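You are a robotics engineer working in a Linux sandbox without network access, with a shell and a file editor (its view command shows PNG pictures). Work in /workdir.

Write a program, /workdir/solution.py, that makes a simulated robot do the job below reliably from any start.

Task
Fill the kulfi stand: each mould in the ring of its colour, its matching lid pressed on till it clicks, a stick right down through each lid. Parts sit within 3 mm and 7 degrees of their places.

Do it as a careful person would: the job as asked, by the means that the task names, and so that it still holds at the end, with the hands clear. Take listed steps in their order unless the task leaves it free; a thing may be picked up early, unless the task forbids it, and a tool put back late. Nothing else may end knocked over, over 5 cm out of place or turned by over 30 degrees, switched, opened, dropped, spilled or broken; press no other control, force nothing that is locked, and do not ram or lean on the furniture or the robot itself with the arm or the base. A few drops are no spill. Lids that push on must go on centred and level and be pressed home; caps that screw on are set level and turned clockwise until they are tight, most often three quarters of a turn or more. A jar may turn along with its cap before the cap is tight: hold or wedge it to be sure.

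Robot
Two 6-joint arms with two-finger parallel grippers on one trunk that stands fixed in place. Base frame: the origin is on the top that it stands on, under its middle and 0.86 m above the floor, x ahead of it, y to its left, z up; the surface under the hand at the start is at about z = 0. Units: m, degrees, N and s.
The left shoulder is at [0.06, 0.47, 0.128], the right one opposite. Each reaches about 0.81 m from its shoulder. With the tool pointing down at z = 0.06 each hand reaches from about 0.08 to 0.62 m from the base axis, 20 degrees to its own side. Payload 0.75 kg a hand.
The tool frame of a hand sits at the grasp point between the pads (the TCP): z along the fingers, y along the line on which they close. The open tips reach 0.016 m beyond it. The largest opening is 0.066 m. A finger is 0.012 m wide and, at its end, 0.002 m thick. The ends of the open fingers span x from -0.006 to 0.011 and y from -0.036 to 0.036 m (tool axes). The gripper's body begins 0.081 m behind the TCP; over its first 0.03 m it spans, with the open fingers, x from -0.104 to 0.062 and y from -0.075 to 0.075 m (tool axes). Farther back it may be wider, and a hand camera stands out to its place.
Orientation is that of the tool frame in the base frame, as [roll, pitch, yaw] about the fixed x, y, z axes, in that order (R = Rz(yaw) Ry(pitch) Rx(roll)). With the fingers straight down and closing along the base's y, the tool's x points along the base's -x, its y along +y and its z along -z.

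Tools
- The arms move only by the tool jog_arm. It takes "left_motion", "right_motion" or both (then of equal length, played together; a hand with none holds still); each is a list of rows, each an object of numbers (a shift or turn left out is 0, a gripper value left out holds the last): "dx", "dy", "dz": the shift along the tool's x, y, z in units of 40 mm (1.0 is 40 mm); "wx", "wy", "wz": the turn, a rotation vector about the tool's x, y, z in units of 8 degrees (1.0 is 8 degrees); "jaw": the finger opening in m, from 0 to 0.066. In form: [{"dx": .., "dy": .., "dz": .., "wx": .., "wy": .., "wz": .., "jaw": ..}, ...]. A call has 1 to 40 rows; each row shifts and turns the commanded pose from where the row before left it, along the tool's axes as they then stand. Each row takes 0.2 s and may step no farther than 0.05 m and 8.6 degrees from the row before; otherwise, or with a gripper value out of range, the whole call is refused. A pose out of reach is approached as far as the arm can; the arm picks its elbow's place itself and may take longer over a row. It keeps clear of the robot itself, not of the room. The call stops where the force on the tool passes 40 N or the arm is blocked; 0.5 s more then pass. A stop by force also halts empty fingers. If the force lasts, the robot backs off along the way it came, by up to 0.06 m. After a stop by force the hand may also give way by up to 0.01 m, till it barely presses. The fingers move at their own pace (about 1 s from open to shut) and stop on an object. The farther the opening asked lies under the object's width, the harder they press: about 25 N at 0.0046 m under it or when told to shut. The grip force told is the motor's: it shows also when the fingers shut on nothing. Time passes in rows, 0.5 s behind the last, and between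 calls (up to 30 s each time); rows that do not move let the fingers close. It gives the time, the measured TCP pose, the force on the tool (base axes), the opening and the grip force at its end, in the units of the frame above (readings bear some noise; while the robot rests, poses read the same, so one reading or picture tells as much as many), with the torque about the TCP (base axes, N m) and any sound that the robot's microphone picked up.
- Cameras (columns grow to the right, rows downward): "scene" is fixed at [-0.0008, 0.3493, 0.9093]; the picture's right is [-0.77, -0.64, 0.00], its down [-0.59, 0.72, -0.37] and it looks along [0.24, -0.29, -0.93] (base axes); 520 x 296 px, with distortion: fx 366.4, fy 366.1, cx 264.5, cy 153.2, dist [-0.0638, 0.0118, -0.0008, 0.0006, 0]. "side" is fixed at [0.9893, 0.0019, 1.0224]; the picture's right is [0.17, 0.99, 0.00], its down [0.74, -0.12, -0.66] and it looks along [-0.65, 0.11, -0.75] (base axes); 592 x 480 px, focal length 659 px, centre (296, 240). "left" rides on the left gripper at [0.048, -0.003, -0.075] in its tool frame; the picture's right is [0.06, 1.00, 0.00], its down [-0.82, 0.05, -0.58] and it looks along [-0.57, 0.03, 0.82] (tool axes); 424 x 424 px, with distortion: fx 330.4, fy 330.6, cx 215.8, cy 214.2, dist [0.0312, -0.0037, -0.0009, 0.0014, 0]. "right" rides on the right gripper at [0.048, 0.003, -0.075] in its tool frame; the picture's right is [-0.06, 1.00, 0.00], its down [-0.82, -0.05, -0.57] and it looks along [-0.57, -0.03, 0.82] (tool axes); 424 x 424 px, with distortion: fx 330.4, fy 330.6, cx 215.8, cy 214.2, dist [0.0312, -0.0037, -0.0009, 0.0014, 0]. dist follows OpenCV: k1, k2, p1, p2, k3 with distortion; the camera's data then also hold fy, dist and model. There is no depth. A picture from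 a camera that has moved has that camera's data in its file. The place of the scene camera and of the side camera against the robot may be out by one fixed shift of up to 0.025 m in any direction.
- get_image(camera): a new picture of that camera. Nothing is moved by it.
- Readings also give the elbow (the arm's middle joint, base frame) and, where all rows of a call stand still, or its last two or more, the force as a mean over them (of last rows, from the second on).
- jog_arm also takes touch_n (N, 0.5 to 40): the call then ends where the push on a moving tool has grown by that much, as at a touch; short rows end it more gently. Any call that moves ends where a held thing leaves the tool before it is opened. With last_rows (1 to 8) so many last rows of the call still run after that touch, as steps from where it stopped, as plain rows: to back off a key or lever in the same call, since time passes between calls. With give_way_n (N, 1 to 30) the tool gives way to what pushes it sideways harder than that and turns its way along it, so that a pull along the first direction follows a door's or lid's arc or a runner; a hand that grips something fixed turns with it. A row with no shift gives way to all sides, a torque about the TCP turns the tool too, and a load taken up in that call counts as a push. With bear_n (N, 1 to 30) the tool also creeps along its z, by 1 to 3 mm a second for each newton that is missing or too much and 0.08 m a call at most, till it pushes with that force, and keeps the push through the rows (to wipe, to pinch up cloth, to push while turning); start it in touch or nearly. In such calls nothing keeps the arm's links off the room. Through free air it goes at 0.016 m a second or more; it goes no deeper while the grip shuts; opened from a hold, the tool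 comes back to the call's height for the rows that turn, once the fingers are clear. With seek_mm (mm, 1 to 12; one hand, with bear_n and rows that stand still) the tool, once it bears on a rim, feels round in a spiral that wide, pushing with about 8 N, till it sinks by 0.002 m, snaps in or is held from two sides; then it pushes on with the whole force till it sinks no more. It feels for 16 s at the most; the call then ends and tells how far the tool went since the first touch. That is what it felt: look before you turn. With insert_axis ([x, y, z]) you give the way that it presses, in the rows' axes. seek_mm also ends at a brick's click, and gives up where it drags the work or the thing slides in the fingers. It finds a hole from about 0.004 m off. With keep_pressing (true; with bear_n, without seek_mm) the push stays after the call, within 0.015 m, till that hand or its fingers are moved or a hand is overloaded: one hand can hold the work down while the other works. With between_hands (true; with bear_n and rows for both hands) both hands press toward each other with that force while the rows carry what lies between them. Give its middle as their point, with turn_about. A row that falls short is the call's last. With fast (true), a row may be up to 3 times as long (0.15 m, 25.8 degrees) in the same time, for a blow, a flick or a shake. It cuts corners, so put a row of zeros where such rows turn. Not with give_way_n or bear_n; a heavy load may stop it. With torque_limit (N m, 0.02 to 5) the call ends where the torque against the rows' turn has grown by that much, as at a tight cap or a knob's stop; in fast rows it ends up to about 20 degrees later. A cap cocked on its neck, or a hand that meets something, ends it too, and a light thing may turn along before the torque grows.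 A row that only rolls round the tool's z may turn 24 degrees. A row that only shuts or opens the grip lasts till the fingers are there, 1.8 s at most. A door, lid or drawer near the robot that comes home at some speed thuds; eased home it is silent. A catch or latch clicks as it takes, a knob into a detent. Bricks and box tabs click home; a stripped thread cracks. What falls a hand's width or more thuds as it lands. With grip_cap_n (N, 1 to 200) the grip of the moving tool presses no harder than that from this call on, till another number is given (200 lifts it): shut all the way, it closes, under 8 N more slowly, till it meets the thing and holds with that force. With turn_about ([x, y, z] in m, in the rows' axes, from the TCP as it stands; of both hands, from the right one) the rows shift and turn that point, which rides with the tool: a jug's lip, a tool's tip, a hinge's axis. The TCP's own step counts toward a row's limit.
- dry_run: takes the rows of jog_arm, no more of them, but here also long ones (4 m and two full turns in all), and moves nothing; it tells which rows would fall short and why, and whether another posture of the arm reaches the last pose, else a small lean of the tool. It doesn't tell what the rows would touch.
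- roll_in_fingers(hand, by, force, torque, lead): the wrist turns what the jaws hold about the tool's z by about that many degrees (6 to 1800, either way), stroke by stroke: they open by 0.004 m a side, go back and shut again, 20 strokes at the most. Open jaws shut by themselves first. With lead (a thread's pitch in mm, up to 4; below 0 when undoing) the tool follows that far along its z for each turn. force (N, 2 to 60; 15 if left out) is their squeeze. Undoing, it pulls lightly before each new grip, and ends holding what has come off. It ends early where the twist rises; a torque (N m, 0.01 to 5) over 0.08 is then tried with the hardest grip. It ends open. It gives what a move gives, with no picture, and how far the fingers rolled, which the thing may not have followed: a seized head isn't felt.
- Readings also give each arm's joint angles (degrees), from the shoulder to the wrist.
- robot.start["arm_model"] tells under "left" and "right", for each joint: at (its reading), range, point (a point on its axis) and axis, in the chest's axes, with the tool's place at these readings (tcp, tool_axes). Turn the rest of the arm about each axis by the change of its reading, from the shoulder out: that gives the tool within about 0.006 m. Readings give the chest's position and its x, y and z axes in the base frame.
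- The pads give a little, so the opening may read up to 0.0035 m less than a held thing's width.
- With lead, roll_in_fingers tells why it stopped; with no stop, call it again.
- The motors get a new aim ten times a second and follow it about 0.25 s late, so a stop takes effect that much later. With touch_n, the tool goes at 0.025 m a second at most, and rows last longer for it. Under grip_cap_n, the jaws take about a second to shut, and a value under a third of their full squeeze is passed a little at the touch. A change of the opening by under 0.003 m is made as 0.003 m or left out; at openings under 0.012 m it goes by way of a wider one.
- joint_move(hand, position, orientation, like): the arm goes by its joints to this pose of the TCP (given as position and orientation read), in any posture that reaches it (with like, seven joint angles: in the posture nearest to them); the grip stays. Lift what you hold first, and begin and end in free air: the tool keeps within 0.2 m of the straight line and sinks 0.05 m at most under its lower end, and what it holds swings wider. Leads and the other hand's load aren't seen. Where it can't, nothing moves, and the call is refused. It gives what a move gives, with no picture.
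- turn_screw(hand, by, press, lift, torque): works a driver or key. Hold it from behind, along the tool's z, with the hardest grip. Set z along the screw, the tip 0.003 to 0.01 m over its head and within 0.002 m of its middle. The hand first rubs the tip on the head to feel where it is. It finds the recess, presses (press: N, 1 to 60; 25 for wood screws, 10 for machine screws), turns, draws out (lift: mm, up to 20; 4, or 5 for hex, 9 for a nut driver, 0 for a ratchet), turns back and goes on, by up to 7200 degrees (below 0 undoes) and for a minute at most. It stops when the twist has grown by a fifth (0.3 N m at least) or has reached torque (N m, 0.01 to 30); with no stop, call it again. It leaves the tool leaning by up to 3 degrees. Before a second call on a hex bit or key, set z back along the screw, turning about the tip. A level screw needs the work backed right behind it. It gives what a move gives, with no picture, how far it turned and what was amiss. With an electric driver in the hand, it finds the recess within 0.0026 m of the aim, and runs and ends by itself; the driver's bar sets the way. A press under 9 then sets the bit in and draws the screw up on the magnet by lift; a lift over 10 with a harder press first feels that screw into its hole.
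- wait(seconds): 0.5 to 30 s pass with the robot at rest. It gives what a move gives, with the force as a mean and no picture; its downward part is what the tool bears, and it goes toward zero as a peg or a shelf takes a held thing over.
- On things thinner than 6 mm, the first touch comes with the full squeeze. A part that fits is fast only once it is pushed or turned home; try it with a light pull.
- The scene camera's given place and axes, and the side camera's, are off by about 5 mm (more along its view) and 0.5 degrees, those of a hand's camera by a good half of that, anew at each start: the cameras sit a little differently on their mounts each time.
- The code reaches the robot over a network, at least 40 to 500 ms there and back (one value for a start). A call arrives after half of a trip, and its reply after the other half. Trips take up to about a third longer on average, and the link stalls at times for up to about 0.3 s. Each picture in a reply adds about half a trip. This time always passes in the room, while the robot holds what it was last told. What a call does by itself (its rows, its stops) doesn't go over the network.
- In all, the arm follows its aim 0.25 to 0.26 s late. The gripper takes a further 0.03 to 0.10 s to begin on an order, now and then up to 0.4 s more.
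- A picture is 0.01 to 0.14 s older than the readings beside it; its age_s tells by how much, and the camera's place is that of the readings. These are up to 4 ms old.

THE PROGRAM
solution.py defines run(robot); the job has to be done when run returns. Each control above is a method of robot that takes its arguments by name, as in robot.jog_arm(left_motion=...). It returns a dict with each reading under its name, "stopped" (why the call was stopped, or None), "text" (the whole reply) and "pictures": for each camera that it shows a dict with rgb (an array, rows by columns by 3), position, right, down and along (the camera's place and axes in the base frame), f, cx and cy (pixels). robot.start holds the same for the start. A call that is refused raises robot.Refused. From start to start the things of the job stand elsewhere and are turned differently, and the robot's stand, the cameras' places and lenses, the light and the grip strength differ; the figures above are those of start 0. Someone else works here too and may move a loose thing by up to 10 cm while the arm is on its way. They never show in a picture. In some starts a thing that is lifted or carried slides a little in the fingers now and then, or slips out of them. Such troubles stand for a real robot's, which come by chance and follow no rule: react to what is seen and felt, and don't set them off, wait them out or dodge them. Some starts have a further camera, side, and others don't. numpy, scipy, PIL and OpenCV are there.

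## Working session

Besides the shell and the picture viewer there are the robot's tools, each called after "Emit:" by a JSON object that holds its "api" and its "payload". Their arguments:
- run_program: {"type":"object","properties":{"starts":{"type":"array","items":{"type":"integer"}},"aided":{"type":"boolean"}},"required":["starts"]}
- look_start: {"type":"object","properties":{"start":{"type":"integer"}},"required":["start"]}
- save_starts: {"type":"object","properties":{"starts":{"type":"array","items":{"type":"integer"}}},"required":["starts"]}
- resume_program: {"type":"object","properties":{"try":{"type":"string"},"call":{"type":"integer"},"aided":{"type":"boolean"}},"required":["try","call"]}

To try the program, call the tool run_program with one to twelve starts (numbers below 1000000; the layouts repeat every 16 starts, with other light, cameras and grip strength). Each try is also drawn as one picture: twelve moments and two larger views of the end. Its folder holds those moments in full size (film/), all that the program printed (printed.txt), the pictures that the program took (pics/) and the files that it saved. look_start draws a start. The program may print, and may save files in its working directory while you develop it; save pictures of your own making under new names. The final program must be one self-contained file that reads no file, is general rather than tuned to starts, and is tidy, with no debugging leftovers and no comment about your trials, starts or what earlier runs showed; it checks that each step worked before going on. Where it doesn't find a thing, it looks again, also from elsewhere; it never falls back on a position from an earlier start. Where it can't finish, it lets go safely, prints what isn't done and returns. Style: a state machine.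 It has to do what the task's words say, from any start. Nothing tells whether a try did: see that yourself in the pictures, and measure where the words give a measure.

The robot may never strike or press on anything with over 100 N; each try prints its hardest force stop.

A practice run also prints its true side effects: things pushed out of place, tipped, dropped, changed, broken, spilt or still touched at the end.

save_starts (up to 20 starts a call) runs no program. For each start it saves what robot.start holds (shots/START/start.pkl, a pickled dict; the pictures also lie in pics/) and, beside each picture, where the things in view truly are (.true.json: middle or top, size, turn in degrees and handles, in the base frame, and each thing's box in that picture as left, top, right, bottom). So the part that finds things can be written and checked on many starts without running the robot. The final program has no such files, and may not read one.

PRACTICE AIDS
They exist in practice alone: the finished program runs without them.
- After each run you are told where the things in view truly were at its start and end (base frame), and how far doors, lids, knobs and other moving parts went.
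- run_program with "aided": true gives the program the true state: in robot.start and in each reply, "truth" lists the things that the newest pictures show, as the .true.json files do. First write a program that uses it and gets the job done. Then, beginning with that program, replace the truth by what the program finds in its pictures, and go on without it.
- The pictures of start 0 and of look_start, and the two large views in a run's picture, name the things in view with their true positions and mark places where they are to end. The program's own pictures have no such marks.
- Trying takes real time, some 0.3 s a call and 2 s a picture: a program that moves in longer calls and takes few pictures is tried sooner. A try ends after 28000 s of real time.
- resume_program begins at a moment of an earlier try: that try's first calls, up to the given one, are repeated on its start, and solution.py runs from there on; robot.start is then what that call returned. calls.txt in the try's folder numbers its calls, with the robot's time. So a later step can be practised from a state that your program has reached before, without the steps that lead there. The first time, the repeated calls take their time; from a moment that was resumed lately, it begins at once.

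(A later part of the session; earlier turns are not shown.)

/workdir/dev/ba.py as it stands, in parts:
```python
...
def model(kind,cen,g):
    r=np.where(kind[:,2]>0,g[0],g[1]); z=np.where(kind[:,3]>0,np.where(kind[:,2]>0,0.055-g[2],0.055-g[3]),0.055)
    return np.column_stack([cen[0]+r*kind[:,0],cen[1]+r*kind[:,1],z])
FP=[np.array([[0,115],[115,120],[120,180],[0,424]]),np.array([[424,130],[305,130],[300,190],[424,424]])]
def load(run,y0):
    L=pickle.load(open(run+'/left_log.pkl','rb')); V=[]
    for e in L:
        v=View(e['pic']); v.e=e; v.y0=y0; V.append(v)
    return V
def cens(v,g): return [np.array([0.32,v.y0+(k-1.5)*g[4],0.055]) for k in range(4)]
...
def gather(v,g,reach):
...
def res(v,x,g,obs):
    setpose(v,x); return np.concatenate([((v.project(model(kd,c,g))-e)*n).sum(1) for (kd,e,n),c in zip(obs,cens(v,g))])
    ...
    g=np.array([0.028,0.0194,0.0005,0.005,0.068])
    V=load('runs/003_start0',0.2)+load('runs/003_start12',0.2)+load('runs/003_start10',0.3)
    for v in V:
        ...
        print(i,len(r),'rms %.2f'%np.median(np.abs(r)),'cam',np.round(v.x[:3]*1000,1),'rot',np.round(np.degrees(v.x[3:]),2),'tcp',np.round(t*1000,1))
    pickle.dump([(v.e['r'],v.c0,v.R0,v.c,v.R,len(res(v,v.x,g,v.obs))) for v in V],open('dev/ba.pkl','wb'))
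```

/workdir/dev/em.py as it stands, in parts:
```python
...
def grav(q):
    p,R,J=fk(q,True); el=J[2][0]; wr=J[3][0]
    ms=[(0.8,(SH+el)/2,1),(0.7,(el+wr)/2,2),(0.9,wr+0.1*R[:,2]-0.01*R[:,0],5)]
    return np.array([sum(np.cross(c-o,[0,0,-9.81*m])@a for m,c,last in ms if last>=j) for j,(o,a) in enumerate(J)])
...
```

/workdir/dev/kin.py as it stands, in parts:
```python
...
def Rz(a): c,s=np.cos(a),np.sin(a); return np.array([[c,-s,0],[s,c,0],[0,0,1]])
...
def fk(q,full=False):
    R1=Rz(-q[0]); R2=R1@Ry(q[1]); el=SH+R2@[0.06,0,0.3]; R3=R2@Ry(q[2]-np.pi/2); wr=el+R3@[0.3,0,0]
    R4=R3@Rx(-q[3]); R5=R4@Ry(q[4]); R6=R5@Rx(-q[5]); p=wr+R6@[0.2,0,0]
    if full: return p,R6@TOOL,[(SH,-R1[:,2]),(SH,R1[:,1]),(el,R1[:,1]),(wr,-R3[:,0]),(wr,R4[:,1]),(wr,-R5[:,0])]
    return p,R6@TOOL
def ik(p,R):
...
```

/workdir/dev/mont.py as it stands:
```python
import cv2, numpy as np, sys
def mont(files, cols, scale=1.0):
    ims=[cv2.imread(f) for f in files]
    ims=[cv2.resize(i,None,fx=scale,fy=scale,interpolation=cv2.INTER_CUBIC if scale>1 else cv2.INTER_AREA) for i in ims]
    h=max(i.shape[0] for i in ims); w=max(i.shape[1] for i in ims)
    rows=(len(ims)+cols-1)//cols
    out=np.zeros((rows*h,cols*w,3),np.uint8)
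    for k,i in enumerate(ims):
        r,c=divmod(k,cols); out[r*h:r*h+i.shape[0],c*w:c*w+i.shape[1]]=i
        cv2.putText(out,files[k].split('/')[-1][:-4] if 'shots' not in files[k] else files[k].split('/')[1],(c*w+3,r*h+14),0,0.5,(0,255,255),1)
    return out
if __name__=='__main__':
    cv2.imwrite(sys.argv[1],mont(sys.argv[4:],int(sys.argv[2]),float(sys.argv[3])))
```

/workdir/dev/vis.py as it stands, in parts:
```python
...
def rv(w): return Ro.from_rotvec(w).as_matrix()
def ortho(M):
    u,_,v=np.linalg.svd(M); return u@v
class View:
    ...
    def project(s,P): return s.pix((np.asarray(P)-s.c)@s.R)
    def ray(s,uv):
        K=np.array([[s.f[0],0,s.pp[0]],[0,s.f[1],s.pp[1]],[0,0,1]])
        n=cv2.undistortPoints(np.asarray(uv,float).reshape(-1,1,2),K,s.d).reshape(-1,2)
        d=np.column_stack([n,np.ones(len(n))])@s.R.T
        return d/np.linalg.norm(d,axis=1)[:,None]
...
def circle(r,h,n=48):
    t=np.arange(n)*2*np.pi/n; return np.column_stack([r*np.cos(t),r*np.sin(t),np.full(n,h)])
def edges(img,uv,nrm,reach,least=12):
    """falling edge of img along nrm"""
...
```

```bash
cd /workdir
cat >> dev/vis.py <<'E'
def outline(v,pieces,o,Rb,gap=2.5):
    """model points (body frame) and outward normals"""
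    hulls=[];res=[]
    for pc in pieces:
        X=np.vstack([circle(r,h,64) for r,h in pc]); uv=v.project(o+X@Rb.T)
        i=cv2.convexHull(uv.astype(np.float32),returnPoints=False,clockwise=False)[:,0]; i=np.r_[i,i[0]]
        d=np.diff(uv[i],axis=0); s=np.r_[0,np.cumsum(np.linalg.norm(d,axis=1))]; t=np.arange(0,s[-1],gap)
        k=np.searchsorted(s,t,'right')-1; f=((t-s[k])/(s[k+1]-s[k]))[:,None]
        n=np.column_stack([d[k,1],-d[k,0]]); n/=np.linalg.norm(n,axis=1)[:,None]
        res.append((i[k],i[k+1],f,n,X[i[k]]*(1-f)+X[i[k+1]]*f)); hulls.append(uv[i].astype(np.float32))
    out=[]
    for j,(a,b,f,n,X) in enumerate(res):
        uv=v.project(o+X@Rb.T); keep=np.ones(len(X),bool)
        for m,hh in enumerate(hulls):
            if m!=j: keep&=np.array([cv2.pointPolygonTest(hh,(float(p[0]),float(p[1])),True)<-1.5 for p in uv])
        out.append((a[keep],b[keep],f[keep],n[keep]))
    return out
E
cat > dev/geo.py <<'E'
import sys; sys.path.insert(0,'dev')
from ba import *
D=pickle.load(open('dev/ba.pkl','rb'))
V=load('runs/003_start0',0.2)+load('runs/003_start12',0.2)+load('runs/003_start10',0.3)
for v,d in zip(V,D): v.c,v.R=d[3],d[4]
fm=np.zeros((424,424),np.uint8); cv2.fillPoly(fm,FP,1)
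def fitgeo(views,col,mk,p0,names):
    p=np.array(p0,float)
    for reach in(6,4,3,2,2):
        obs=[]
        for v in views:
            pcs,o=mk(p)
            if ((o-v.c)@v.R)[2]<0.08 or np.abs(v.project(o)-212).max()>260: continue
            for j,(a,b,f,n) in enumerate(outline(v,pcs,o,np.eye(3))):
                X=np.vstack([circle(r,h,64) for r,h in pcs[j]]); uv=v.project(o+X[a]*(1-f)+X[b]*f)
                if not len(uv): continue
                e,ok,_=edges(v.ch[col],uv,n,reach); ee=np.clip(np.nan_to_num(e),0,423).astype(int); ok&=fm[ee[:,1],ee[:,0]]==0
                obs.append((v,j,a[ok],b[ok],f[ok],n[ok],e[ok]))
        def F(p):
            pcs,o=mk(p); XX=[np.vstack([circle(r,h,64) for r,h in pc]) for pc in pcs]
            return np.r_[np.concatenate([((v.project(o+XX[j][a]*(1-f)+XX[j][b]*f)-e)*n).sum(1) for v,j,a,b,f,n,e in obs]),(p-p0)/0.005]
        s=least_squares(F,p,loss='cauchy',f_scale=0.5,x_scale=0.001); p=s.x
    print(col,len(s.fun),'med %.2f'%np.median(np.abs(s.fun)),dict(zip(names,np.round(p*1000,2).tolist())))
    return p
mould=lambda p:([[(p[2],p[3]),(p[4],p[5])]],np.array([p[0],p[1],0]))
lid=lambda p:([[(p[2],p[3]),(p[4],p[5])],[(p[6],p[5]),(p[6],p[7])]],np.array([p[0],p[1],0]))
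stick=lambda p:([[(p[2],0.05),(p[2],p[3])],[(0.004,p[3]),(p[4],p[3]+0.004),(p[4],p[5]-0.004),(0.004,p[5])]],np.array([p[0],p[1],0]))
for vs,col,xy in((V[:19],'red',(.213,.127)),(V[:19],'blue',(.184,.227)),(V[19:38],'blue',(.22,.245)),(V[38:],'green',(.223,.13)),(V[38:],'red',(.184,.225))):
    fitgeo(vs,col,mould,[*xy,0.014,0.008,0.022,0.083],'x y r0 z0 r1 z1'.split())
for vs,col,xy in((V[:19],'blue',(.396,.267)),(V[19:38],'blue',(.41,.309)),(V[19:38],'yellow',(.456,.095)),(V[38:],'yellow',(.441,.147))):
    fitgeo(vs,col,lid,[*xy,0.0255,0.008,0.0255,0.02,0.0075,0.031],'x y r0 z0 r1 z1 rb zb'.split())
for vs,xy in((V[:19],(.296,-.024)),(V[19:38],(.356,-.024)),(V[38:],(.356,.076)),(V[38:],(.296,.076))):
    fitgeo([vs[i] for i in(6,7,8,9,12,18)],'wood',stick,[*xy,0.0023,0.082,0.007,0.116],'x y rs zk rk zt'.split())
E
python3 dev/geo.py
```

```text
red 757 med 0.29 {'x': 213.07, 'y': 127.03, 'r0': 14.69, 'z0': 9.27, 'r1': 22.15, 'z1': 84.04}
blue 336 med 0.31 {'x': 184.36, 'y': 227.31, 'r0': 13.79, 'z0': 6.5, 'r1': 22.34, 'z1': 81.54}
blue 1233 med 0.36 {'x': 220.1, 'y': 244.9, 'r0': 14.8, 'z0': 8.89, 'r1': 21.99, 'z1': 84.6}
green 433 med 0.21 {'x': 222.86, 'y': 130.06, 'r0': 14.76, 'z0': 9.22, 'r1': 22.22, 'z1': 83.59}
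red 475 med 0.18 {'x': 184.07, 'y': 225.08, 'r0': 14.76, 'z0': 9.42, 'r1': 22.23, 'z1': 85.16}
blue 893 med 0.28 {'x': 396.2, 'y': 267.11, 'r0': 23.95, 'z0': 6.44, 'r1': 25.56, 'z1': 19.46, 'rb': 7.5, 'zb': 31.0}
blue 758 med 0.25 {'x': 410.25, 'y': 309.23, 'r0': 24.74, 'z0': 7.67, 'r1': 25.46, 'z1': 19.78, 'rb': 7.26, 'zb': 30.51}
yellow 726 med 0.22 {'x': 456.27, 'y': 94.93, 'r0': 24.67, 'z0': 7.15, 'r1': 25.46, 'z1': 18.78, 'rb': 7.58, 'zb': 29.81}
yellow 448 med 0.29 {'x': 441.15, 'y': 146.66, 'r0': 25.0, 'z0': 7.4, 'r1': 25.46, 'z1': 18.77, 'rb': 7.02, 'zb': 30.16}
wood 97 med 0.10 {'x': 296.16, 'y': -22.16, 'rs': 2.76, 'zk': 87.12, 'rk': 7.29, 'zt': 116.0}
wood 198 med 0.34 {'x': 356.03, 'y': -21.27, 'rs': 2.64, 'zk': 87.62, 'rk': 7.13, 'zt': 116.98}
wood 210 med 0.37 {'x': 356.06, 'y': 78.68, 'rs': 2.72, 'zk': 87.72, 'rk': 7.13, 'zt': 117.39}
wood 156 med 0.20 {'x': 296.43, 'y': 79.04, 'rs': 2.7, 'zk': 88.04, 'rk': 7.24, 'zt': 117.46}
```

```bash
cd /workdir
python3 - <<'E'
import sys; sys.path.insert(0,'dev')
from kin import *; import pickle
np.set_printoptions(linewidth=200,suppress=True)
def rot(rpy): return Ro.from_euler('xyz', rpy, degrees=True).as_matrix()
L=pickle.load(open('runs/002_start0/log.pkl','rb')); prev=None
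for p,R,r in L[:36]:
    if 'left_position' not in r: continue
    qc=np.degrees(ik(p,R)); q=np.degrees(ik(np.array(r['left_position']),rot(r['left_orientation'])))
    if prev is not None: print('cmd-q',np.round(qc-q,2),'moved',np.round(q-prev,2))
    prev=q
for run in('003_start12','003_start10'):
  prev=None
  for e in pickle.load(open(f'runs/{run}/left_log.pkl','rb'))[:13]:
    r=e['r']; qc=np.degrees(ik(e['p'],e['R'])); q=np.degrees(ik(np.array(r['left_position']),rot(r['left_orientation'])))
    if prev is not None: print(run,'cmd-q',np.round(qc-q,2),'moved',np.round(q-prev,0))
    prev=q
E
```

```text
cmd-q [-0.04  0.18 -0.24  0.07  0.13  0.17] moved [ 0.    0.04  0.1  -0.   -0.15  0.1 ]
cmd-q [-0.02  0.2  -0.27  0.07  0.15  0.18] moved [-0.01 -0.01  0.03  0.   -0.02 -0.01]
cmd-q [-0.02  0.2  -0.29  0.07  0.17  0.18] moved [ 0.   -0.    0.02  0.   -0.02  0.  ]
cmd-q [-0.14  0.34 -0.46  0.07  0.2   0.06] moved [ 0.   -0.    0.02  0.   -0.02  0.  ]
cmd-q [-0.31  0.41 -0.56  0.14  0.16 -0.1 ] moved [ 0.05  0.07 -0.06 -0.07  0.05  0.04]
cmd-q [-0.32  0.53 -0.61  0.14  0.23 -0.22] moved [-0.1   0.02 -0.1   0.01 -0.06  0.  ]
cmd-q [-0.08  0.45 -0.55  0.14  0.11  0.03] moved [-0.36  0.22 -0.22 -0.01  0.14 -0.36]
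cmd-q [-0.2   0.56 -0.65  0.14  0.1  -0.09] moved [ 0.    0.03 -0.05 -0.    0.02  0.  ]
cmd-q [-0.24  0.45 -0.57  0.14  0.13 -0.13] moved [-0.07  0.26 -0.24  0.   -0.01 -0.07]
cmd-q [-0.22  0.52 -0.68  0.14  0.17 -0.11] moved [-0.13  0.07 -0.04  0.   -0.03 -0.13]
cmd-q [-0.3   0.39 -0.58  0.14  0.2  -0.19] moved [-0.04  0.27 -0.26  0.   -0.01 -0.04]
cmd-q [-0.07  0.48 -0.7   0.08  0.16  0.14] moved [-0.35  0.05 -0.04  0.07  0.06 -0.44]
cmd-q [-0.21  0.36 -0.59  0.15  0.1  -0.  ] moved [ 0.03  0.26 -0.27 -0.08  0.07  0.03]
cmd-q [-0.07  0.25 -0.38  0.14  0.13  0.14] moved [-0.03 -0.03 -0.06  0.01 -0.05 -0.03]
cmd-q [ 0.03  0.1  -0.18  0.14  0.1   0.24] moved [ 0.01  0.01 -0.03 -0.    0.02  0.01]
cmd-q [-0.03 -0.06 -0.03  0.14  0.1   0.18] moved [ 0.17  0.01  0.   -0.   -0.02  0.17]
cmd-q [-0.01 -0.19  0.12  0.14  0.08  0.2 ] moved [ 0.1  -0.01  0.01 -0.   -0.    0.1 ]
cmd-q [ 0.08 -0.31  0.26  0.14  0.05  0.29] moved [ 0.02 -0.03  0.01 -0.    0.02  0.02]
cmd-q [ 0.14 -0.43  0.36  0.14  0.08  0.35] moved [ 0.06 -0.02  0.06 -0.   -0.04  0.06]
cmd-q [ 0.01 -0.56  0.35  0.15  0.08  0.22] moved [ 0.25 -0.01  0.16 -0.01 -0.01  0.25]
cmd-q [-0.06 -0.71  0.46  0.16 -0.02  0.15] moved [ 0.18  0.01  0.04 -0.01  0.09  0.18]
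cmd-q [-0.22 -0.88  0.62  0.15 -0.02 -0.01] moved [ 0.28  0.03 -0.01  0.   -0.02  0.28]
cmd-q [-0.07 -0.86  0.43  0.16  0.02  0.14] moved [-0.03 -0.15  0.34 -0.01 -0.05 -0.03]
cmd-q [-0.22 -0.81  0.14  0.1   0.04 -0.01] moved [ 0.01 -0.18  0.43  0.06 -0.03  0.01]
cmd-q [-0.32 -0.73  0.2   0.17 -0.03 -0.21] moved [-0.03 -0.21  0.08 -0.07  0.06  0.07]
cmd-q [-0.4  -0.83  0.31  0.17 -0.04 -0.29] moved [-0.05 -0.02  0.03 -0.   -0.   -0.05]
cmd-q [-0.27 -0.9   0.37  0.17 -0.02 -0.16] moved [-0.26 -0.05  0.08 -0.   -0.03 -0.26]
cmd-q [-0.29 -0.88  0.32  0.1  -0.07 -0.18] moved [-0.11 -0.15  0.18  0.07  0.04 -0.11]
cmd-q [-0.19 -0.91  0.41  0.11 -0.13 -0.09] moved [-0.23 -0.09  0.04 -0.    0.05 -0.23]
cmd-q [-0.29 -0.98  0.42  0.18 -0.14 -0.18] moved [-0.03 -0.06  0.12 -0.08  0.   -0.04]
cmd-q [-0.38 -0.93  0.27  0.18 -0.04 -0.27] moved [-0.05 -0.18  0.29 -0.   -0.11 -0.05]
cmd-q [-0.49 -0.87  0.32  0.17 -0.01 -0.38] moved [-0.02 -0.18  0.08  0.01 -0.04 -0.02]
cmd-q [-0.3  -0.77  0.21  0.11 -0.07 -0.09] moved [-0.33 -0.23  0.25  0.06  0.06 -0.43]
cmd-q [-0.16 -0.64  0.08  0.11 -0.06  0.05] moved [0. 0. 0. 0. 0. 0.]
003_start12 cmd-q [ 0.05  0.1  -0.39  0.7   0.29 -0.04] moved [-6.  8. -0. 11.  2. -8.]
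003_start12 cmd-q [ 0.13 -1.01  0.21  0.29 -0.01  0.05] moved [  4.  -2.   6. -11. -13.   5.]
003_start12 cmd-q [-0.12 -0.64 -0.86  0.51  0.31 -0.  ] moved [ 12. -11.  -8.  -0.  20.  12.]
003_start12 cmd-q [-0.23  0.45 -0.85  0.5  -0.14 -0.3 ] moved [  0.  16.  -7.   0. -10.   0.]
003_start12 cmd-q [-0.03 -0.85  0.58  0.52 -0.22 -0.12] moved [-19. -21.  23.  -0.  -3. -19.]
003_start12 cmd-q [-0.09  0.05 -0.33  0.43 -0.1  -0.16] moved [ -3.   2.  -2.   0.  -0. -48.]
003_start12 cmd-q [-0.54  0.34 -0.5   0.65 -0.15 -0.65] moved [ -7.   3.  -4.  -0.   0. -52.]
003_start12 cmd-q [-0.1   0.44 -0.51  0.5  -0.44 -0.2 ] moved [ 12.  12. -11.   0.  -2.  12.]
003_start12 cmd-q [-0.2  -0.85 -0.04  0.39  0.06 -0.56] moved [-14.  -3.   1.   0.   2. -58.]
003_start12 cmd-q [-0.01 -0.27  0.36  0.46 -0.48 -0.05] moved [  8.  11. -16.  -0.   4. -28.]
003_start12 cmd-q [-0.1  -0.87  0.21  0.34  0.15 -0.04] moved [  7.  -6.  12. -13.   9.  87.]
003_start12 cmd-q [ 0.18 -0.8   0.31  0.65 -0.34  0.04] moved [  1. -22.  27.  12. -34.  46.]
003_start10 cmd-q [-0.08  0.04  0.32  0.11  0.17 -0.03] moved [-6. 10.  0.  8.  2. -7.]
003_start10 cmd-q [ 0.05 -0.86  0.79 -0.   -0.42  0.25] moved [  4.  -3.   6.  -8. -15.   5.]
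003_start10 cmd-q [ 0.35 -0.34 -0.43  0.06 -0.09  0.25] moved [ 13. -14.  -8.  -0.  23.  13.]
003_start10 cmd-q [ 0.4   0.05 -0.56  0.14 -0.01  0.28] moved [  4.  17.  -2.  -0. -15.   4.]
003_start10 cmd-q [-0.15 -0.58  0.74 -0.   -0.16 -0.05] moved [-30. -16.  14.   0.   2. -30.]
003_start10 cmd-q [-0.26  0.36 -0.5  -0.12 -0.34 -0.15] moved [ -2.   3.  -2.   0.  -1. -47.]
003_start10 cmd-q [-0.09  0.31 -0.64 -0.16 -0.26  0.04] moved [ -7.   6.  -5.   0.  -1. -52.]
003_start10 cmd-q [ 0.31  0.   -0.66 -0.16  0.04  0.55] moved [18.  9. -5.  0. -4. 18.]
003_start10 cmd-q [ 0.05 -0.16 -0.24 -0.21 -0.05 -0.01] moved [-16.  -0.  -4.   0.   4. -61.]
003_start10 cmd-q [ 0.19  0.06 -0.11 -0.03 -0.31 -0.11] moved [ 11.   9. -10.  -0.   2. -24.]
003_start10 cmd-q [ 0.11 -0.75  0.46 -0.23  0.12  0.3 ] moved [  7.  -7.  11. -16.   8.  88.]
003_start10 cmd-q [ 0.07 -0.35  0.49  0.04 -0.44 -0.15] moved [ -6. -23.  22.  21. -25.  36.]
```

```bash
cd /workdir; python3 - <<'E'
import sys; sys.path.insert(0,'dev')
from kin import *; import pickle
np.set_printoptions(linewidth=200,suppress=True)
def rot(rpy): return Ro.from_euler('xyz', rpy, degrees=True).as_matrix()
L=pickle.load(open('runs/002_start0/log.pkl','rb')); prev=None
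for p,R,r in L[4:24]:
    if 'left_position' not in r: continue
    qr=np.delete(r['left_joint angles'],2)
    qc=np.degrees(ik(p,R)); q=np.degrees(ik(np.array(r['left_position']),rot(r['left_orientation'])))
    print('cmd',np.round(qc,2),'read',qr,'frompose',np.round(q,2),np.round((fk(np.radians(qr))[0]-r['left_position'])*1000,1))
for e in pickle.load(open(f'runs/003_start0/left_log.pkl','rb'))[:19]:
    r=e['r']; R=rot(r['left_orientation']); c=e['pic']
    print(np.round(R.T@(c['position']-np.array(r['left_position']))*1000,1),np.round(R.T@c['along'],4),np.round((fk(np.radians(np.delete(r['left_joint angles'],2)))[0]-r['left_position'])*1000,1),c['age_s'])
E
```

```text
cmd [42.51 -6.42 93.14 -0.   93.28 42.51] read [42.5 -6.5 93.4 -0.1 93.1 42.3] frompose [42.53 -6.62 93.43 -0.07 93.11 42.33] [ 0.5 -0.1 -0.5]
cmd [42.39 -6.28 92.99 -0.   93.29 42.39] read [42.5 -6.5 93.4 -0.1 93.1 42.3] frompose [42.53 -6.62 93.45 -0.07 93.09 42.33] [ 0.5 -0.1 -0.4]
cmd [42.27 -6.14 92.84 -0.   93.31 42.27] read [42.5 -6.5 93.4 -0.1 93.1 42.3] frompose [42.58 -6.55 93.4  -0.14 93.15 42.37] [ 0.4  0.  -0.3]
cmd [42.16 -6.   92.68 -0.   93.32 42.16] read [42.4 -6.4 93.2 -0.1 93.2 42.3] frompose [42.48 -6.53 93.3  -0.14 93.09 42.37] [ 0.4  0.1 -0.2]
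cmd [42.04 -5.86 92.53 -0.   93.33 42.04] read [42.1 -6.2 93.  -0.1 93.2 42. ] frompose [42.12 -6.31 93.08 -0.14 93.23 42.01] [ 0.4 -0.4 -0.2]
cmd [41.92 -5.72 92.38 -0.   93.35 41.92] read [42.1 -6.2 93.  -0.1 93.2 42. ] frompose [42.12 -6.28 93.03 -0.14 93.25 42.01] [ 0.3 -0.3 -0.3]
cmd [41.81 -5.58 92.22 -0.   93.36 41.81] read [42.  -5.9 92.7 -0.1 93.2 41.9] frompose [42.04 -6.03 92.79 -0.14 93.23 41.94] [ 0.6 -0.4 -0.3]
cmd [41.69 -5.44 92.06 -0.   93.38 41.69] read [41.9 -5.8 92.7 -0.1 93.2 41.7] frompose [41.91 -5.96 92.75 -0.14 93.2  41.8 ] [ 0.3 -0.4 -0.6]
cmd [41.58 -5.3  91.91 -0.   93.39 41.58] read [41.8 -5.6 92.4 -0.1 93.2 41.6] frompose [41.88 -5.69 92.49 -0.14 93.19 41.77] [ 0.5 -0.1 -0. ]
cmd [41.46 -5.16 91.75 -0.   93.41 41.46] read [41.6 -5.5 92.4 -0.1 93.2 41.4] frompose [41.53 -5.63 92.45 -0.08 93.25 41.32] [ 0.2 -0.7 -0.5]
cmd [41.35 -5.01 91.59 -0.   93.42 41.35] read [41.5 -5.3 92.2 -0.1 93.2 41.3] frompose [41.56 -5.38 92.18 -0.15 93.32 41.35] [ 0.5 -0.2 -0.5]
cmd [41.46 -5.16 91.75 -0.   93.41 41.46] read [41.5 -5.3 92.1 -0.1 93.2 41.3] frompose [41.53 -5.41 92.13 -0.14 93.27 41.33] [ 0.5 -0.3 -0.5]
cmd [41.58 -5.3  91.91 -0.   93.39 41.58] read [41.5 -5.3 92.  -0.1 93.3 41.3] frompose [41.55 -5.39 92.09 -0.14 93.29 41.34] [ 0.4 -0.2 -0.1]
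cmd [41.69 -5.44 92.06 -0.   93.38 41.69] read [41.7 -5.3 92.  -0.1 93.3 41.4] frompose [41.72 -5.38 92.09 -0.14 93.28 41.51] [ 0.3 -0.3  0. ]
cmd [41.81 -5.58 92.22 -0.   93.36 41.81] read [41.8 -5.3 92.  -0.1 93.3 41.5] frompose [41.82 -5.39 92.1  -0.14 93.28 41.61] [ 0.3 -0.3  0. ]
cmd [41.92 -5.72 92.38 -0.   93.35 41.92] read [41.8 -5.3 92.  -0.1 93.3 41.6] frompose [41.84 -5.41 92.11 -0.14 93.29 41.63] [ 0.5 -0.3 -0.1]
cmd [42.04 -5.86 92.53 -0.   93.33 42.04] read [41.9 -5.3 92.1 -0.1 93.3 41.7] frompose [41.9  -5.43 92.17 -0.14 93.25 41.69] [ 0.2 -0.3 -0.4]
cmd [42.16 -6.   92.68 -0.   93.32 42.16] read [42.2 -5.3 92.2 -0.1 93.3 42. ] frompose [42.15 -5.44 92.33 -0.15 93.24 41.94] [ 0.1 -0.7 -0.1]
cmd [42.27 -6.14 92.84 -0.   93.31 42.27] read [42.4 -5.3 92.3 -0.1 93.3 42.2] frompose [42.33 -5.43 92.38 -0.16 93.33 42.12] [ 0.  -0.8 -0.3]
cmd [42.39 -6.28 92.99 -0.   93.29 42.39] read [42.6 -5.3 92.4 -0.1 93.3 42.4] frompose [42.61 -5.4  92.37 -0.15 93.31 42.4 ] [ 0.  -0.2 -0.8]
[ 47.5  -2.8 -75.7] [-0.5738  0.0349  0.8183] [ 0.1 -0.4 -0.1] 0.031
[ 47.4  -2.8 -75.7] [-0.5729  0.0338  0.8189] [ 0.4 -0.8 -0.3] 0.044
[ 47.3  -2.5 -75.6] [-0.5748  0.0332  0.8175] [ 0.5 -0.4 -0.1] 0.023
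[ 47.5  -2.5 -75.6] [-0.5728  0.0335  0.8191] [-0.1  0.  -0.1] 0.044
[ 47.3  -2.9 -75.4] [-0.5731  0.0337  0.8188] [ 0.2 -0.6 -0.1] 0.023
[ 47.7  -2.4 -75.8] [-0.5736  0.0329  0.8186] [-0.2 -0.3 -0.3] 0.034
[ 47.2  -2.4 -75.6] [-0.5735  0.0333  0.8186] [ 0.5 -0.2 -0.4] 0.054
[ 47.8  -2.6 -75.8] [-0.5738  0.0332  0.8183] [ 0.5 -0.1 -0.2] 0.041
[ 47.4  -2.6 -75.7] [-0.5746  0.0337  0.8178] [-0.1 -0.4 -0. ] 0.053
[ 47.9  -2.5 -75.5] [-0.5737  0.0337  0.8183] [ 0.5 -0.4 -0.2] 0.03
[ 47.8  -3.1 -75.8] [-0.5743  0.0342  0.8179] [ 0.7  0.1 -0.6] 0.05
[ 47.6  -2.5 -75.6] [-0.5734  0.0339  0.8186] [ 0.3 -0.4 -0. ] 0.024
[ 47.6  -2.5 -75.8] [-0.5732  0.0343  0.8187] [ 0.5 -0.4  0.2] 0.033
[ 47.5  -2.9 -75.9] [-0.573   0.0347  0.8188] [ 0.  -0.7 -0.2] 0.04
[ 47.5  -3.3 -76.2] [-0.574   0.0363  0.818 ] [ 0.3 -0.5 -0.6] 0.05
[ 47.6  -3.1 -75.8] [-0.5729  0.0356  0.8189] [ 0.5 -0.8  0.3] 0.039
[ 47.4  -2.6 -75.4] [-0.5729  0.0351  0.8189] [-0.1 -0.5 -0.5] 0.046
[ 46.7  -2.9 -75.4] [-0.5736  0.0346  0.8185] [ 0.2 -0.4 -0.7] 0.024
[ 47.4  -2.7 -75.7] [-0.5727  0.0352  0.819 ] [ 0.2  0.1 -0.1] 0.045
```

```bash
cd /workdir; mkdir -p src; cat > src/a_base.py <<'E'
"""Fill the kulfi stand: moulds into their rings, lids pressed on, sticks through the lids.

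One arm does the job. It first calibrates itself and its hand camera on the stand's rings; then a
state machine takes part after part: look, grip, see how it is held, put in place, look again.
Lengths are in metres; headings and leans are in degrees, joint angles in radians.
"""
from dataclasses import dataclass

import cv2
import numpy as np
from scipy.ndimage import map_coordinates
from scipy.optimize import least_squares
from scipy.spatial.transform import Rotation

# ---------------------------------------------------------------------------------------- parts

COLOURS = ("blue", "green", "yellow", "red")
BOARD_TOP = 0.008
RING_TOP, RING_DEPTH, RING_OUTER, RING_INNER, RING_PITCH = 0.055, 0.0054, 0.028, 0.0194, 0.068
MOULD_HEIGHT, MOULD_FOOT, MOULD_MOUTH = 0.075, 0.0145, 0.022
LID_RADIUS, LID_DISC, LID_HEIGHT, BOSS_RADIUS = 0.0254, 0.0115, 0.023, 0.0075
SHAFT_RADIUS, SHAFT_LENGTH, KNOB_RADIUS, STICK_LENGTH = 0.0025, 0.079, 0.007, 0.108

# Each shape is a list of convex pieces, each given by (radius, height) along the axis.
SHAPES = {
    "mould": [[(MOULD_FOOT, 0.0), (MOULD_MOUTH, MOULD_HEIGHT)]],
    "lid": [[(0.0247, 0.0), (LID_RADIUS, 0.009), (LID_RADIUS, LID_DISC)],
            [(BOSS_RADIUS, LID_DISC), (BOSS_RADIUS, LID_HEIGHT)]],
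    "stick": [[(SHAFT_RADIUS, 0.0), (SHAFT_RADIUS, SHAFT_LENGTH)],
              [(0.004, SHAFT_LENGTH), (KNOB_RADIUS, 0.083), (KNOB_RADIUS, 0.104), (0.004, STICK_LENGTH)]],
    "ring": [[(RING_OUTER, 0.0)]],
}

# Hue, its tolerance (degrees) and the least saturation of each material.
HUES = {"red": (2, 12, 0.5), "yellow": (48, 8, 0.55), "green": (127, 22, 0.38), "blue": (219, 13, 0.38),
        "wood": (35, 10, 0.28)}

UP = np.array([0.0, 0.0, 1.0])


# ------------------------------------------------------------------------------------- geometry

def unit(v):
    return np.asarray(v, float) / np.linalg.norm(v)


def rot_x(a):
    c, s = np.cos(a), np.sin(a)
    return np.array([[1, 0, 0], [0, c, -s], [0, s, c]])


def rot_y(a):
    c, s = np.cos(a), np.sin(a)
    return np.array([[c, 0, s], [0, 1, 0], [-s, 0, c]])


def rot_z(a):
    c, s = np.cos(a), np.sin(a)
    return np.array([[c, -s, 0], [s, c, 0], [0, 0, 1]])


def from_rotvec(w):
    return cv2.Rodrigues(np.asarray(w, float))[0]


def to_rotvec(R):
    return Rotation.from_matrix(R).as_rotvec()


def angle_between(a, b):
    return np.degrees(np.arccos(np.clip(unit(a) @ unit(b), -1, 1)))


def turn_onto(a, b):
    """The least rotation that takes direction a onto direction b."""
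    normal = np.cross(a, b)
    return from_rotvec(normal / max(np.linalg.norm(normal), 1e-12) * np.radians(angle_between(a, b)))


def wrap(degrees):
    return (degrees + 180) % 360 - 180


def heading_of(v):
    return np.degrees(np.arctan2(v[1], v[0]))


def toward(heading):
    return np.array([np.cos(np.radians(heading)), np.sin(np.radians(heading)), 0.0])


def flat_distance(a, b):
    return float(np.hypot(a[0] - b[0], a[1] - b[1]))


def aim(heading, lean=0.0):
    """Tool rotation with the fingers down, leaning toward a heading, and the jaws closing level."""
    return rot_z(np.radians(heading)) @ rot_y(-np.radians(lean)) @ np.diag([-1.0, 1.0, -1.0])


def frame_about(axis):
    side = unit(np.cross([0, 1, 0] if abs(axis[1]) < 0.9 else [1, 0, 0], axis))
    return np.column_stack([side, np.cross(axis, side), axis])


def circle(radius, height, n=64):
    t = np.arange(n) * 2 * np.pi / n
    return np.column_stack([radius * np.cos(t), radius * np.sin(t), np.full(n, height)])


@dataclass
class Pose:
    p: np.ndarray
    R: np.ndarray

    def __matmul__(self, other):
        return Pose(self.p + self.R @ other.p, self.R @ other.R)

    def inverse(self):
        return Pose(-self.R.T @ self.p, self.R.T)

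    def apply(self, points):
        return self.p + np.asarray(points) @ self.R.T

    def shifted(self, shift):
        return Pose(self.p + shift, self.R)

    def blend(self, other, share):
        return Pose(self.p + share * (other.p - self.p), self.R @ from_rotvec(share * to_rotvec(self.R.T @ other.R)))


@dataclass
class Part:
    """A round thing: the middle of its foot and the direction of its axis."""
    kind: str
    colour: str
    foot: np.ndarray
    axis: np.ndarray

    @property
    def name(self):
        return self.kind if self.colour == "wood" else f"{self.colour} {self.kind}"

    @property
    def height(self):
        return SHAPES[self.kind][-1][-1][1]

    @property
    def middle(self):
        return self.at(self.height / 2)

    @property
    def tilt(self):
        return angle_between(self.axis, UP)

    def at(self, height):
        return self.foot + height * self.axis

    def carried(self, pose):
        return Part(self.kind, self.colour, pose.apply(self.foot), pose.R @ self.axis)

    def placed(self, foot, axis=None):
        return Part(self.kind, self.colour, np.asarray(foot, float), self.axis if axis is None else unit(axis))

    def pieces(self, n=64):
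        """Points on the rims of each convex piece."""
        body = Pose(self.foot, frame_about(self.axis))
        return [body.apply(np.vstack([circle(r, h, n) for r, h in piece])) for piece in SHAPES[self.kind]]


# ----------------------------------------------------------------------------------- kinematics

UPPER_ARM, FOREARM, TOOL_LENGTH = np.array([0.06, 0.0, 0.3]), 0.3, 0.2
FLANGE = np.array([[0.0, 0.0, 1.0], [0.0, 1.0, 0.0], [-1.0, 0.0, 0.0]])
JOINT_LOW = np.radians([-172, -101, 12, -170, -102, -170])
JOINT_HIGH = np.radians([172, 68, 175, 170, 123, 170])


class Chain:
    """One arm's six joints. The right arm is the mirror image of the left."""

    def __init__(self, side):
        self.sign = 1 if side == "left" else -1
        self.shoulder = np.array([0.06, 0.47 * self.sign, 0.128])

    def forward(self, q):
        upper = rot_z(-self.sign * q[0]) @ rot_y(q[1])
        fore = upper @ rot_y(q[2] - np.pi / 2)
        hand = fore @ rot_x(-self.sign * q[3]) @ rot_y(q[4]) @ rot_x(-self.sign * q[5])
        return Pose(self.shoulder + upper @ UPPER_ARM + FOREARM * fore[:, 0] + TOOL_LENGTH * hand[:, 0], hand @ FLANGE)

    def inverse(self, pose, near=None):
        """Joint angles for a pose, in the posture nearest to `near`; None where it is too far."""
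        wrist = pose.p - TOOL_LENGTH * pose.R[:, 2] - self.shoulder
        span, upper = np.linalg.norm(wrist), np.linalg.norm(UPPER_ARM)
        if not 0.02 < span < upper + FOREARM:
            return None
        crook = np.arctan2(UPPER_ARM[0], UPPER_ARM[2])
        swing = np.arctan2(wrist[1], wrist[0])
        lift = (np.pi / 2 - crook - np.arcsin(wrist[2] / span)
                - np.arccos((upper ** 2 + span ** 2 - FOREARM ** 2) / (2 * upper * span)))
        elbow = np.pi + crook - np.arccos((upper ** 2 + FOREARM ** 2 - span ** 2) / (2 * upper * FOREARM))
        M = (rot_z(swing) @ rot_y(lift + elbow - np.pi / 2)).T @ pose.R @ FLANGE.T
        postures = [np.array([-self.sign * swing, lift, elbow, -self.sign * np.arctan2(s * M[1, 0], -s * M[2, 0]),
                              s * np.arccos(np.clip(M[0, 0], -1, 1)),
                              -self.sign * np.arctan2(s * M[0, 1], s * M[0, 2])]) for s in (1, -1)]
        return postures[0] if near is None else min(postures, key=lambda q: np.abs(q - near)[3:].sum())

    @staticmethod
    def allows(q):
        return q is not None and bool(np.all(q > JOINT_LOW) and np.all(q < JOINT_HIGH))

    def bearing(self, point):
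        return heading_of(point - self.shoulder)


E
cat > dev/t_cal.py <<'E'
import sys; sys.path.insert(0,'dev')
from ba import *
from kin import *
exec(open('dev/em.py').read().split("for s in range(3)")[0].split("D=pickle")[0]+"\n"+"def rot(rpy): return Ro.from_euler('xyz', rpy, degrees=True).as_matrix()\n"+"def grav"+open('dev/em.py').read().split("def grav")[1].split("for s in range(3)")[0])
D=pickle.load(open('dev/ba.pkl','rb')); g=np.array([0.02806,0.0194,0.0003,0.0054,0.068])
for s,(run,y0) in enumerate((('003_start0',.2),('003_start12',.2),('003_start10',.3))):
    V=load('runs/'+run,y0); M=[]
    for v,d in zip(V,D[19*s:]):
        v.c,v.R=d[3],d[4]; v.obs=gather(v,g,2); r=v.e['r']; p,R=np.array(r['left_position']),rot(r['left_orientation']); M.append((R.T@(v.c0-p),R.T@v.R0))
    ct=np.mean([m[0] for m in M],0); cR=ortho(np.mean([m[1] for m in M],0))
    for v in V: R=v.R0@cR.T; v.q=ik(v.c0-R@ct,R); v.g=grav(v.q); v.pp0=v.pp.copy(); v.f0=v.f.copy()
    for name,use in(('base',[0,0,0]),('grav',[1,0,0]),('sign',[0,1,0]),('intr',[0,0,1]),('all',[1,1,1])):
        def f(x,prior=True):
            out=[]
            for v in V:
                p,R=fk(v.q+x[:6]+use[0]*x[16:22]*v.g+use[1]*x[22:28]*np.tanh(v.g/0.02)); c=p+R@(ct+x[6:9])+x[12:15]; RR=R@rv(x[9:12])@cR
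                v.c=Rz(x[15])@(c-[.32,y0,0])+[.32,y0,0]; v.R=Rz(x[15])@RR; v.pp=v.pp0+use[2]*x[28:30]*330; v.f=v.f0*(1+use[2]*x[30])
                out.append(np.concatenate([((v.project(model(kd,c,g))-e)*n).sum(1) for (kd,e,n),c in zip(v.obs,cens(v,g))])[::3])
            if not prior: return out
            return np.r_[np.concatenate(out)*0.5,x[:6]/0.04,x[6:9]/0.003,x[9:12]/0.006,x[12:15]/0.005,x[15]/0.01,x[16:28]/0.02,x[28:]/0.01]
        x=least_squares(f,np.zeros(31),x_scale=0.01,loss='soft_l1').x; o=f(x,False)
        print(s,name,'med px %.3f'%np.median(np.abs(np.concatenate(o))),'off',np.round(np.degrees(x[:6]),2),'cam',np.round(x[6:9]*1e3,1),np.round(np.degrees(x[9:12]),2),'w',np.round(x[12:15]*1e3,1),np.round(np.degrees(x[15]),2))
        if any(use): print('      k',np.round(np.degrees(x[16:22]),2),'s',np.round(np.degrees(x[22:28]),2),'intr',np.round(x[28:]*330,2))
E
python3 dev/t_cal.py
```

```text
0 base med px 0.240 off [ 0.56  0.03  0.53 -1.92  0.29 -1.53] cam [-3.4  0.3  2.3] [-0.27 -0.06  0.03] w [ 3.3 -2.2  2.1] -0.08
0 grav med px 0.227 off [ 0.59 -0.28  0.86 -1.96  0.33 -1.49] cam [-3.5  0.2  3.6] [-0.29 -0.05  0.03] w [ 3.7 -2.6  2.7] -0.08
      k [ 0.    0.03 -0.07  0.39  0.39  0.01] s [0. 0. 0. 0. 0. 0.] intr [0. 0. 0.]
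0 sign med px 0.235 off [ 0.57 -0.01  0.49 -1.92  0.24 -1.52] cam [-3.4  0.3  2.9] [-0.27 -0.07  0.03] w [ 3.5 -2.3  2.8] -0.09
      k [-0.  0. -0. -0. -0.  0.] s [-0.   -0.    0.12  0.02  0.01 -0.23] intr [0. 0. 0.]
0 intr med px 0.245 off [ 0.55  0.03  0.51 -1.92  0.3  -1.53] cam [-2.9  0.3  1.5] [-0.28 -0.17  0.03] w [ 3.3 -2.2  2.1] -0.08
      k [-0. -0.  0.  0.  0. -0.] s [-0. -0. -0.  0.  0.  0.] intr [-0.    0.75  1.44]
0 all med px 0.221 off [ 0.59 -0.23  0.83 -1.95  0.32 -1.49] cam [-3.3  0.1  3.2] [-0.32 -0.09  0.03] w [ 3.7 -2.6  2.6] -0.08
      k [-0.    0.02 -0.11  0.22  0.38  0.  ] s [-0.   -0.06  0.2   0.02  0.    0.17] intr [0.03 0.23 0.8 ]
1 base med px 0.215 off [-0.55  0.21  0.09  1.4   0.25 -1.53] cam [ 0.7  0.4 -1. ] [ 0.27 -0.04  0.02] w [1.1 0.1 1.7] -0.04
1 grav med px 0.212 off [-0.56  0.11 -0.09  1.4   0.18 -1.54] cam [0.6 0.3 0.2] [ 0.25 -0.05  0.03] w [1.1 0.1 2.9] -0.04
      k [-0.    0.01  0.07  0.21  0.22 -0.03] s [0. 0. 0. 0. 0. 0.] intr [0. 0. 0.]
1 sign med px 0.209 off [-0.55  0.16  0.1   1.4   0.23 -1.54] cam [ 0.6  0.4 -0.8] [ 0.27 -0.04  0.02] w [1.2 0.  2. ] -0.04
      k [-0.  0.  0. -0. -0.  0.] s [-0.    0.04  0.02  0.01  0.   -0.53] intr [0. 0. 0.]
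1 intr med px 0.212 off [-0.55  0.22  0.07  1.4   0.27 -1.53] cam [ 0.8  0.4 -1.1] [0.26 0.   0.02] w [1.1 0.1 1.6] -0.04
      k [ 0.  0. -0.  0.  0.  0.] s [ 0. -0.  0.  0.  0.  0.] intr [ 0.16 -0.38  0.37]
1 all med px 0.198 off [-0.57  0.1  -0.02  1.4   0.14 -1.55] cam [0.6 0.2 0.6] [0.21 0.05 0.03] w [1.  0.1 3.3] -0.03
      k [ 0.    0.01  0.06  0.11  0.3  -0.01] s [ 0.    0.02 -0.01  0.02 -0.01 -0.37] intr [ 0.04 -0.75  0.01]
2 base med px 0.218 off [-0.55  0.01 -0.16  1.67  0.94 -0.24] cam [-0.7  0.7 -1.5] [-0.18 -0.01 -0.  ] w [ 2.3  1.1 -0.1] -0.12
2 grav med px 0.215 off [-0.53  0.15 -0.05  1.66  0.96 -0.21] cam [-0.7  0.7 -0.7] [-0.16 -0.03 -0.  ] w [2.3 1.2 0.7] -0.12
      k [ 0.   -0.02 -0.04  0.18  0.1   0.  ] s [0. 0. 0. 0. 0. 0.] intr [0. 0. 0.]
2 sign med px 0.217 off [-0.54 -0.03 -0.09  1.67  0.93 -0.23] cam [-0.7  0.6 -1.2] [-0.19 -0.02 -0.  ] w [2.5 1.1 0.1] -0.12
      k [-0. -0. -0. -0. -0.  0.] s [-0.   -0.01 -0.02  0.01  0.01  0.33] intr [0. 0. 0.]
2 intr med px 0.218 off [-0.55  0.01 -0.15  1.67  0.93 -0.27] cam [-0.7  0.6 -1.6] [-0.14 -0.04  0.  ] w [ 2.3  1.1 -0.1] -0.12
      k [ 0.  0. -0.  0. -0. -0.] s [ 0. -0. -0. -0.  0.  0.] intr [-0.38  0.18  0.11]
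2 all med px 0.207 off [-0.53  0.2  -0.19  1.67  0.94 -0.21] cam [-0.5  0.8 -0.3] [-0.14 -0.03 -0.  ] w [2.2 1.3 1.2] -0.12
      k [ 0.   -0.04  0.01  0.19 -0.03  0.  ] s [-0.    0.05 -0.05  0.    0.02  0.21] intr [ 0.06 -0.4   0.29]
```

```bash
cd /workdir; python3 - <<'E'
import sys; sys.path.insert(0,'dev')
from ba import *
def rot(rpy): return Ro.from_euler('xyz', rpy, degrees=True).as_matrix()
V=load('runs/003_start0',.2)
mx=np.max([cv2.GaussianBlur(v.rgb,(0,0),0.7).max(2) for v in V],0)
m=(mx<75).astype(np.uint8)
v=V[0]; r=v.e['r']; p,R=np.array(r['left_position']),rot(r['left_orientation'])
v.c=R.T@(v.c0-p)+[-0.0034,0.0003,0.0023]; v.R=rv(np.radians([-.27,-.06,.03]))@R.T@v.R0
for c in cv2.findContours(m,cv2.RETR_EXTERNAL,cv2.CHAIN_APPROX_NONE)[0]:
    if len(c)<100: continue
    pts=cv2.approxPolyDP(c,1.5,True)[:,0]; d=v.ray(pts); sg=np.sign(pts[:,0].mean()-212)
    for u,dd in zip(pts,d):
        print(u,[np.round((v.c+dd*(sg*y-v.c[1])/dd[1])*1000,1).tolist() for y in(0.033,0.036,0.045)])
cv2.imwrite('dev/m1.png',cv2.resize(np.clip(np.mean([v.rgb for v in V],0)*2.5,0,255).astype(np.uint8),None,fx=1.5,fy=1.5))
E
```

```text
[333 145] [[8.3, 33.0, 13.7], [5.2, 36.0, 21.0], [-3.9, 45.0, 43.2]]
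[328 157] [[4.1, 33.0, 14.8], [0.7, 36.0, 22.3], [-9.5, 45.0, 44.6]]
[324 178] [[-2.1, 33.0, 13.4], [-6.0, 36.0, 20.7], [-17.7, 45.0, 42.8]]
[411 422] [[-13.5, 33.0, -48.1], [-18.4, 36.0, -45.9], [-33.0, 45.0, -39.5]]
[423 423] [[-10.6, 33.0, -49.5], [-15.2, 36.0, -47.4], [-29.1, 45.0, -41.4]]
[423 260] [[9.2, 33.0, -34.0], [6.3, 36.0, -30.7], [-2.6, 45.0, -20.7]]
[401 234] [[8.8, 33.0, -26.9], [5.8, 36.0, -22.9], [-3.1, 45.0, -11.1]]
[402 232] [[9.3, 33.0, -26.9], [6.3, 36.0, -22.9], [-2.5, 45.0, -11.1]]
[406 233] [[9.8, 33.0, -27.9], [6.9, 36.0, -24.0], [-1.7, 45.0, -12.5]]
[423 246] [[11.0, 33.0, -32.6], [8.2, 36.0, -29.2], [-0.2, 45.0, -18.8]]
[423 170] [[20.5, 33.0, -24.8], [18.5, 36.0, -20.7], [12.6, 45.0, -8.4]]
[ 94 130] [[9.0, -33.0, 13.5], [5.5, -36.0, 22.0], [-4.8, -45.0, 47.6]]
[ 78 134] [[12.3, -33.0, 2.3], [9.1, -36.0, 9.8], [-0.2, -45.0, 32.1]]
[ 58 135] [[16.1, -33.0, -7.9], [13.3, -36.0, -1.4], [5.1, -45.0, 17.9]]
[ 41 141] [[17.8, -33.0, -15.1], [15.2, -36.0, -9.4], [7.4, -45.0, 7.8]]
[ 37 140] [[18.5, -33.0, -16.4], [16.0, -36.0, -10.7], [8.4, -45.0, 6.1]]
[  0 148] [[21.7, -33.0, -27.0], [19.5, -36.0, -22.5], [12.9, -45.0, -8.8]]
[  0 225] [[11.8, -33.0, -33.0], [8.7, -36.0, -29.0], [-0.8, -45.0, -17.1]]
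[  8 220] [[11.3, -33.0, -31.0], [8.1, -36.0, -26.8], [-1.6, -45.0, -14.3]]
[ 10 222] [[10.7, -33.0, -30.7], [7.4, -36.0, -26.5], [-2.4, -45.0, -13.9]]
[  0 232] [[10.9, -33.0, -33.5], [7.7, -36.0, -29.6], [-2.1, -45.0, -17.9]]
[  0 330] [[-2.2, -33.0, -41.3], [-6.8, -36.0, -38.1], [-20.4, -45.0, -28.6]]
[ 15 304] [[-2.0, -33.0, -36.5], [-6.5, -36.0, -32.9], [-20.1, -45.0, -22.0]]
[ 40 301] [[-8.3, -33.0, -30.5], [-13.5, -36.0, -26.3], [-28.9, -45.0, -13.7]]
[ 43 291] [[-7.5, -33.0, -28.7], [-12.6, -36.0, -24.4], [-27.8, -45.0, -11.2]]
[ 53 274] [[-7.7, -33.0, -24.0], [-12.8, -36.0, -19.1], [-28.0, -45.0, -4.6]]
[101 163] [[-1.5, -33.0, 14.8], [-6.0, -36.0, 23.5], [-19.4, -45.0, 49.5]]
```

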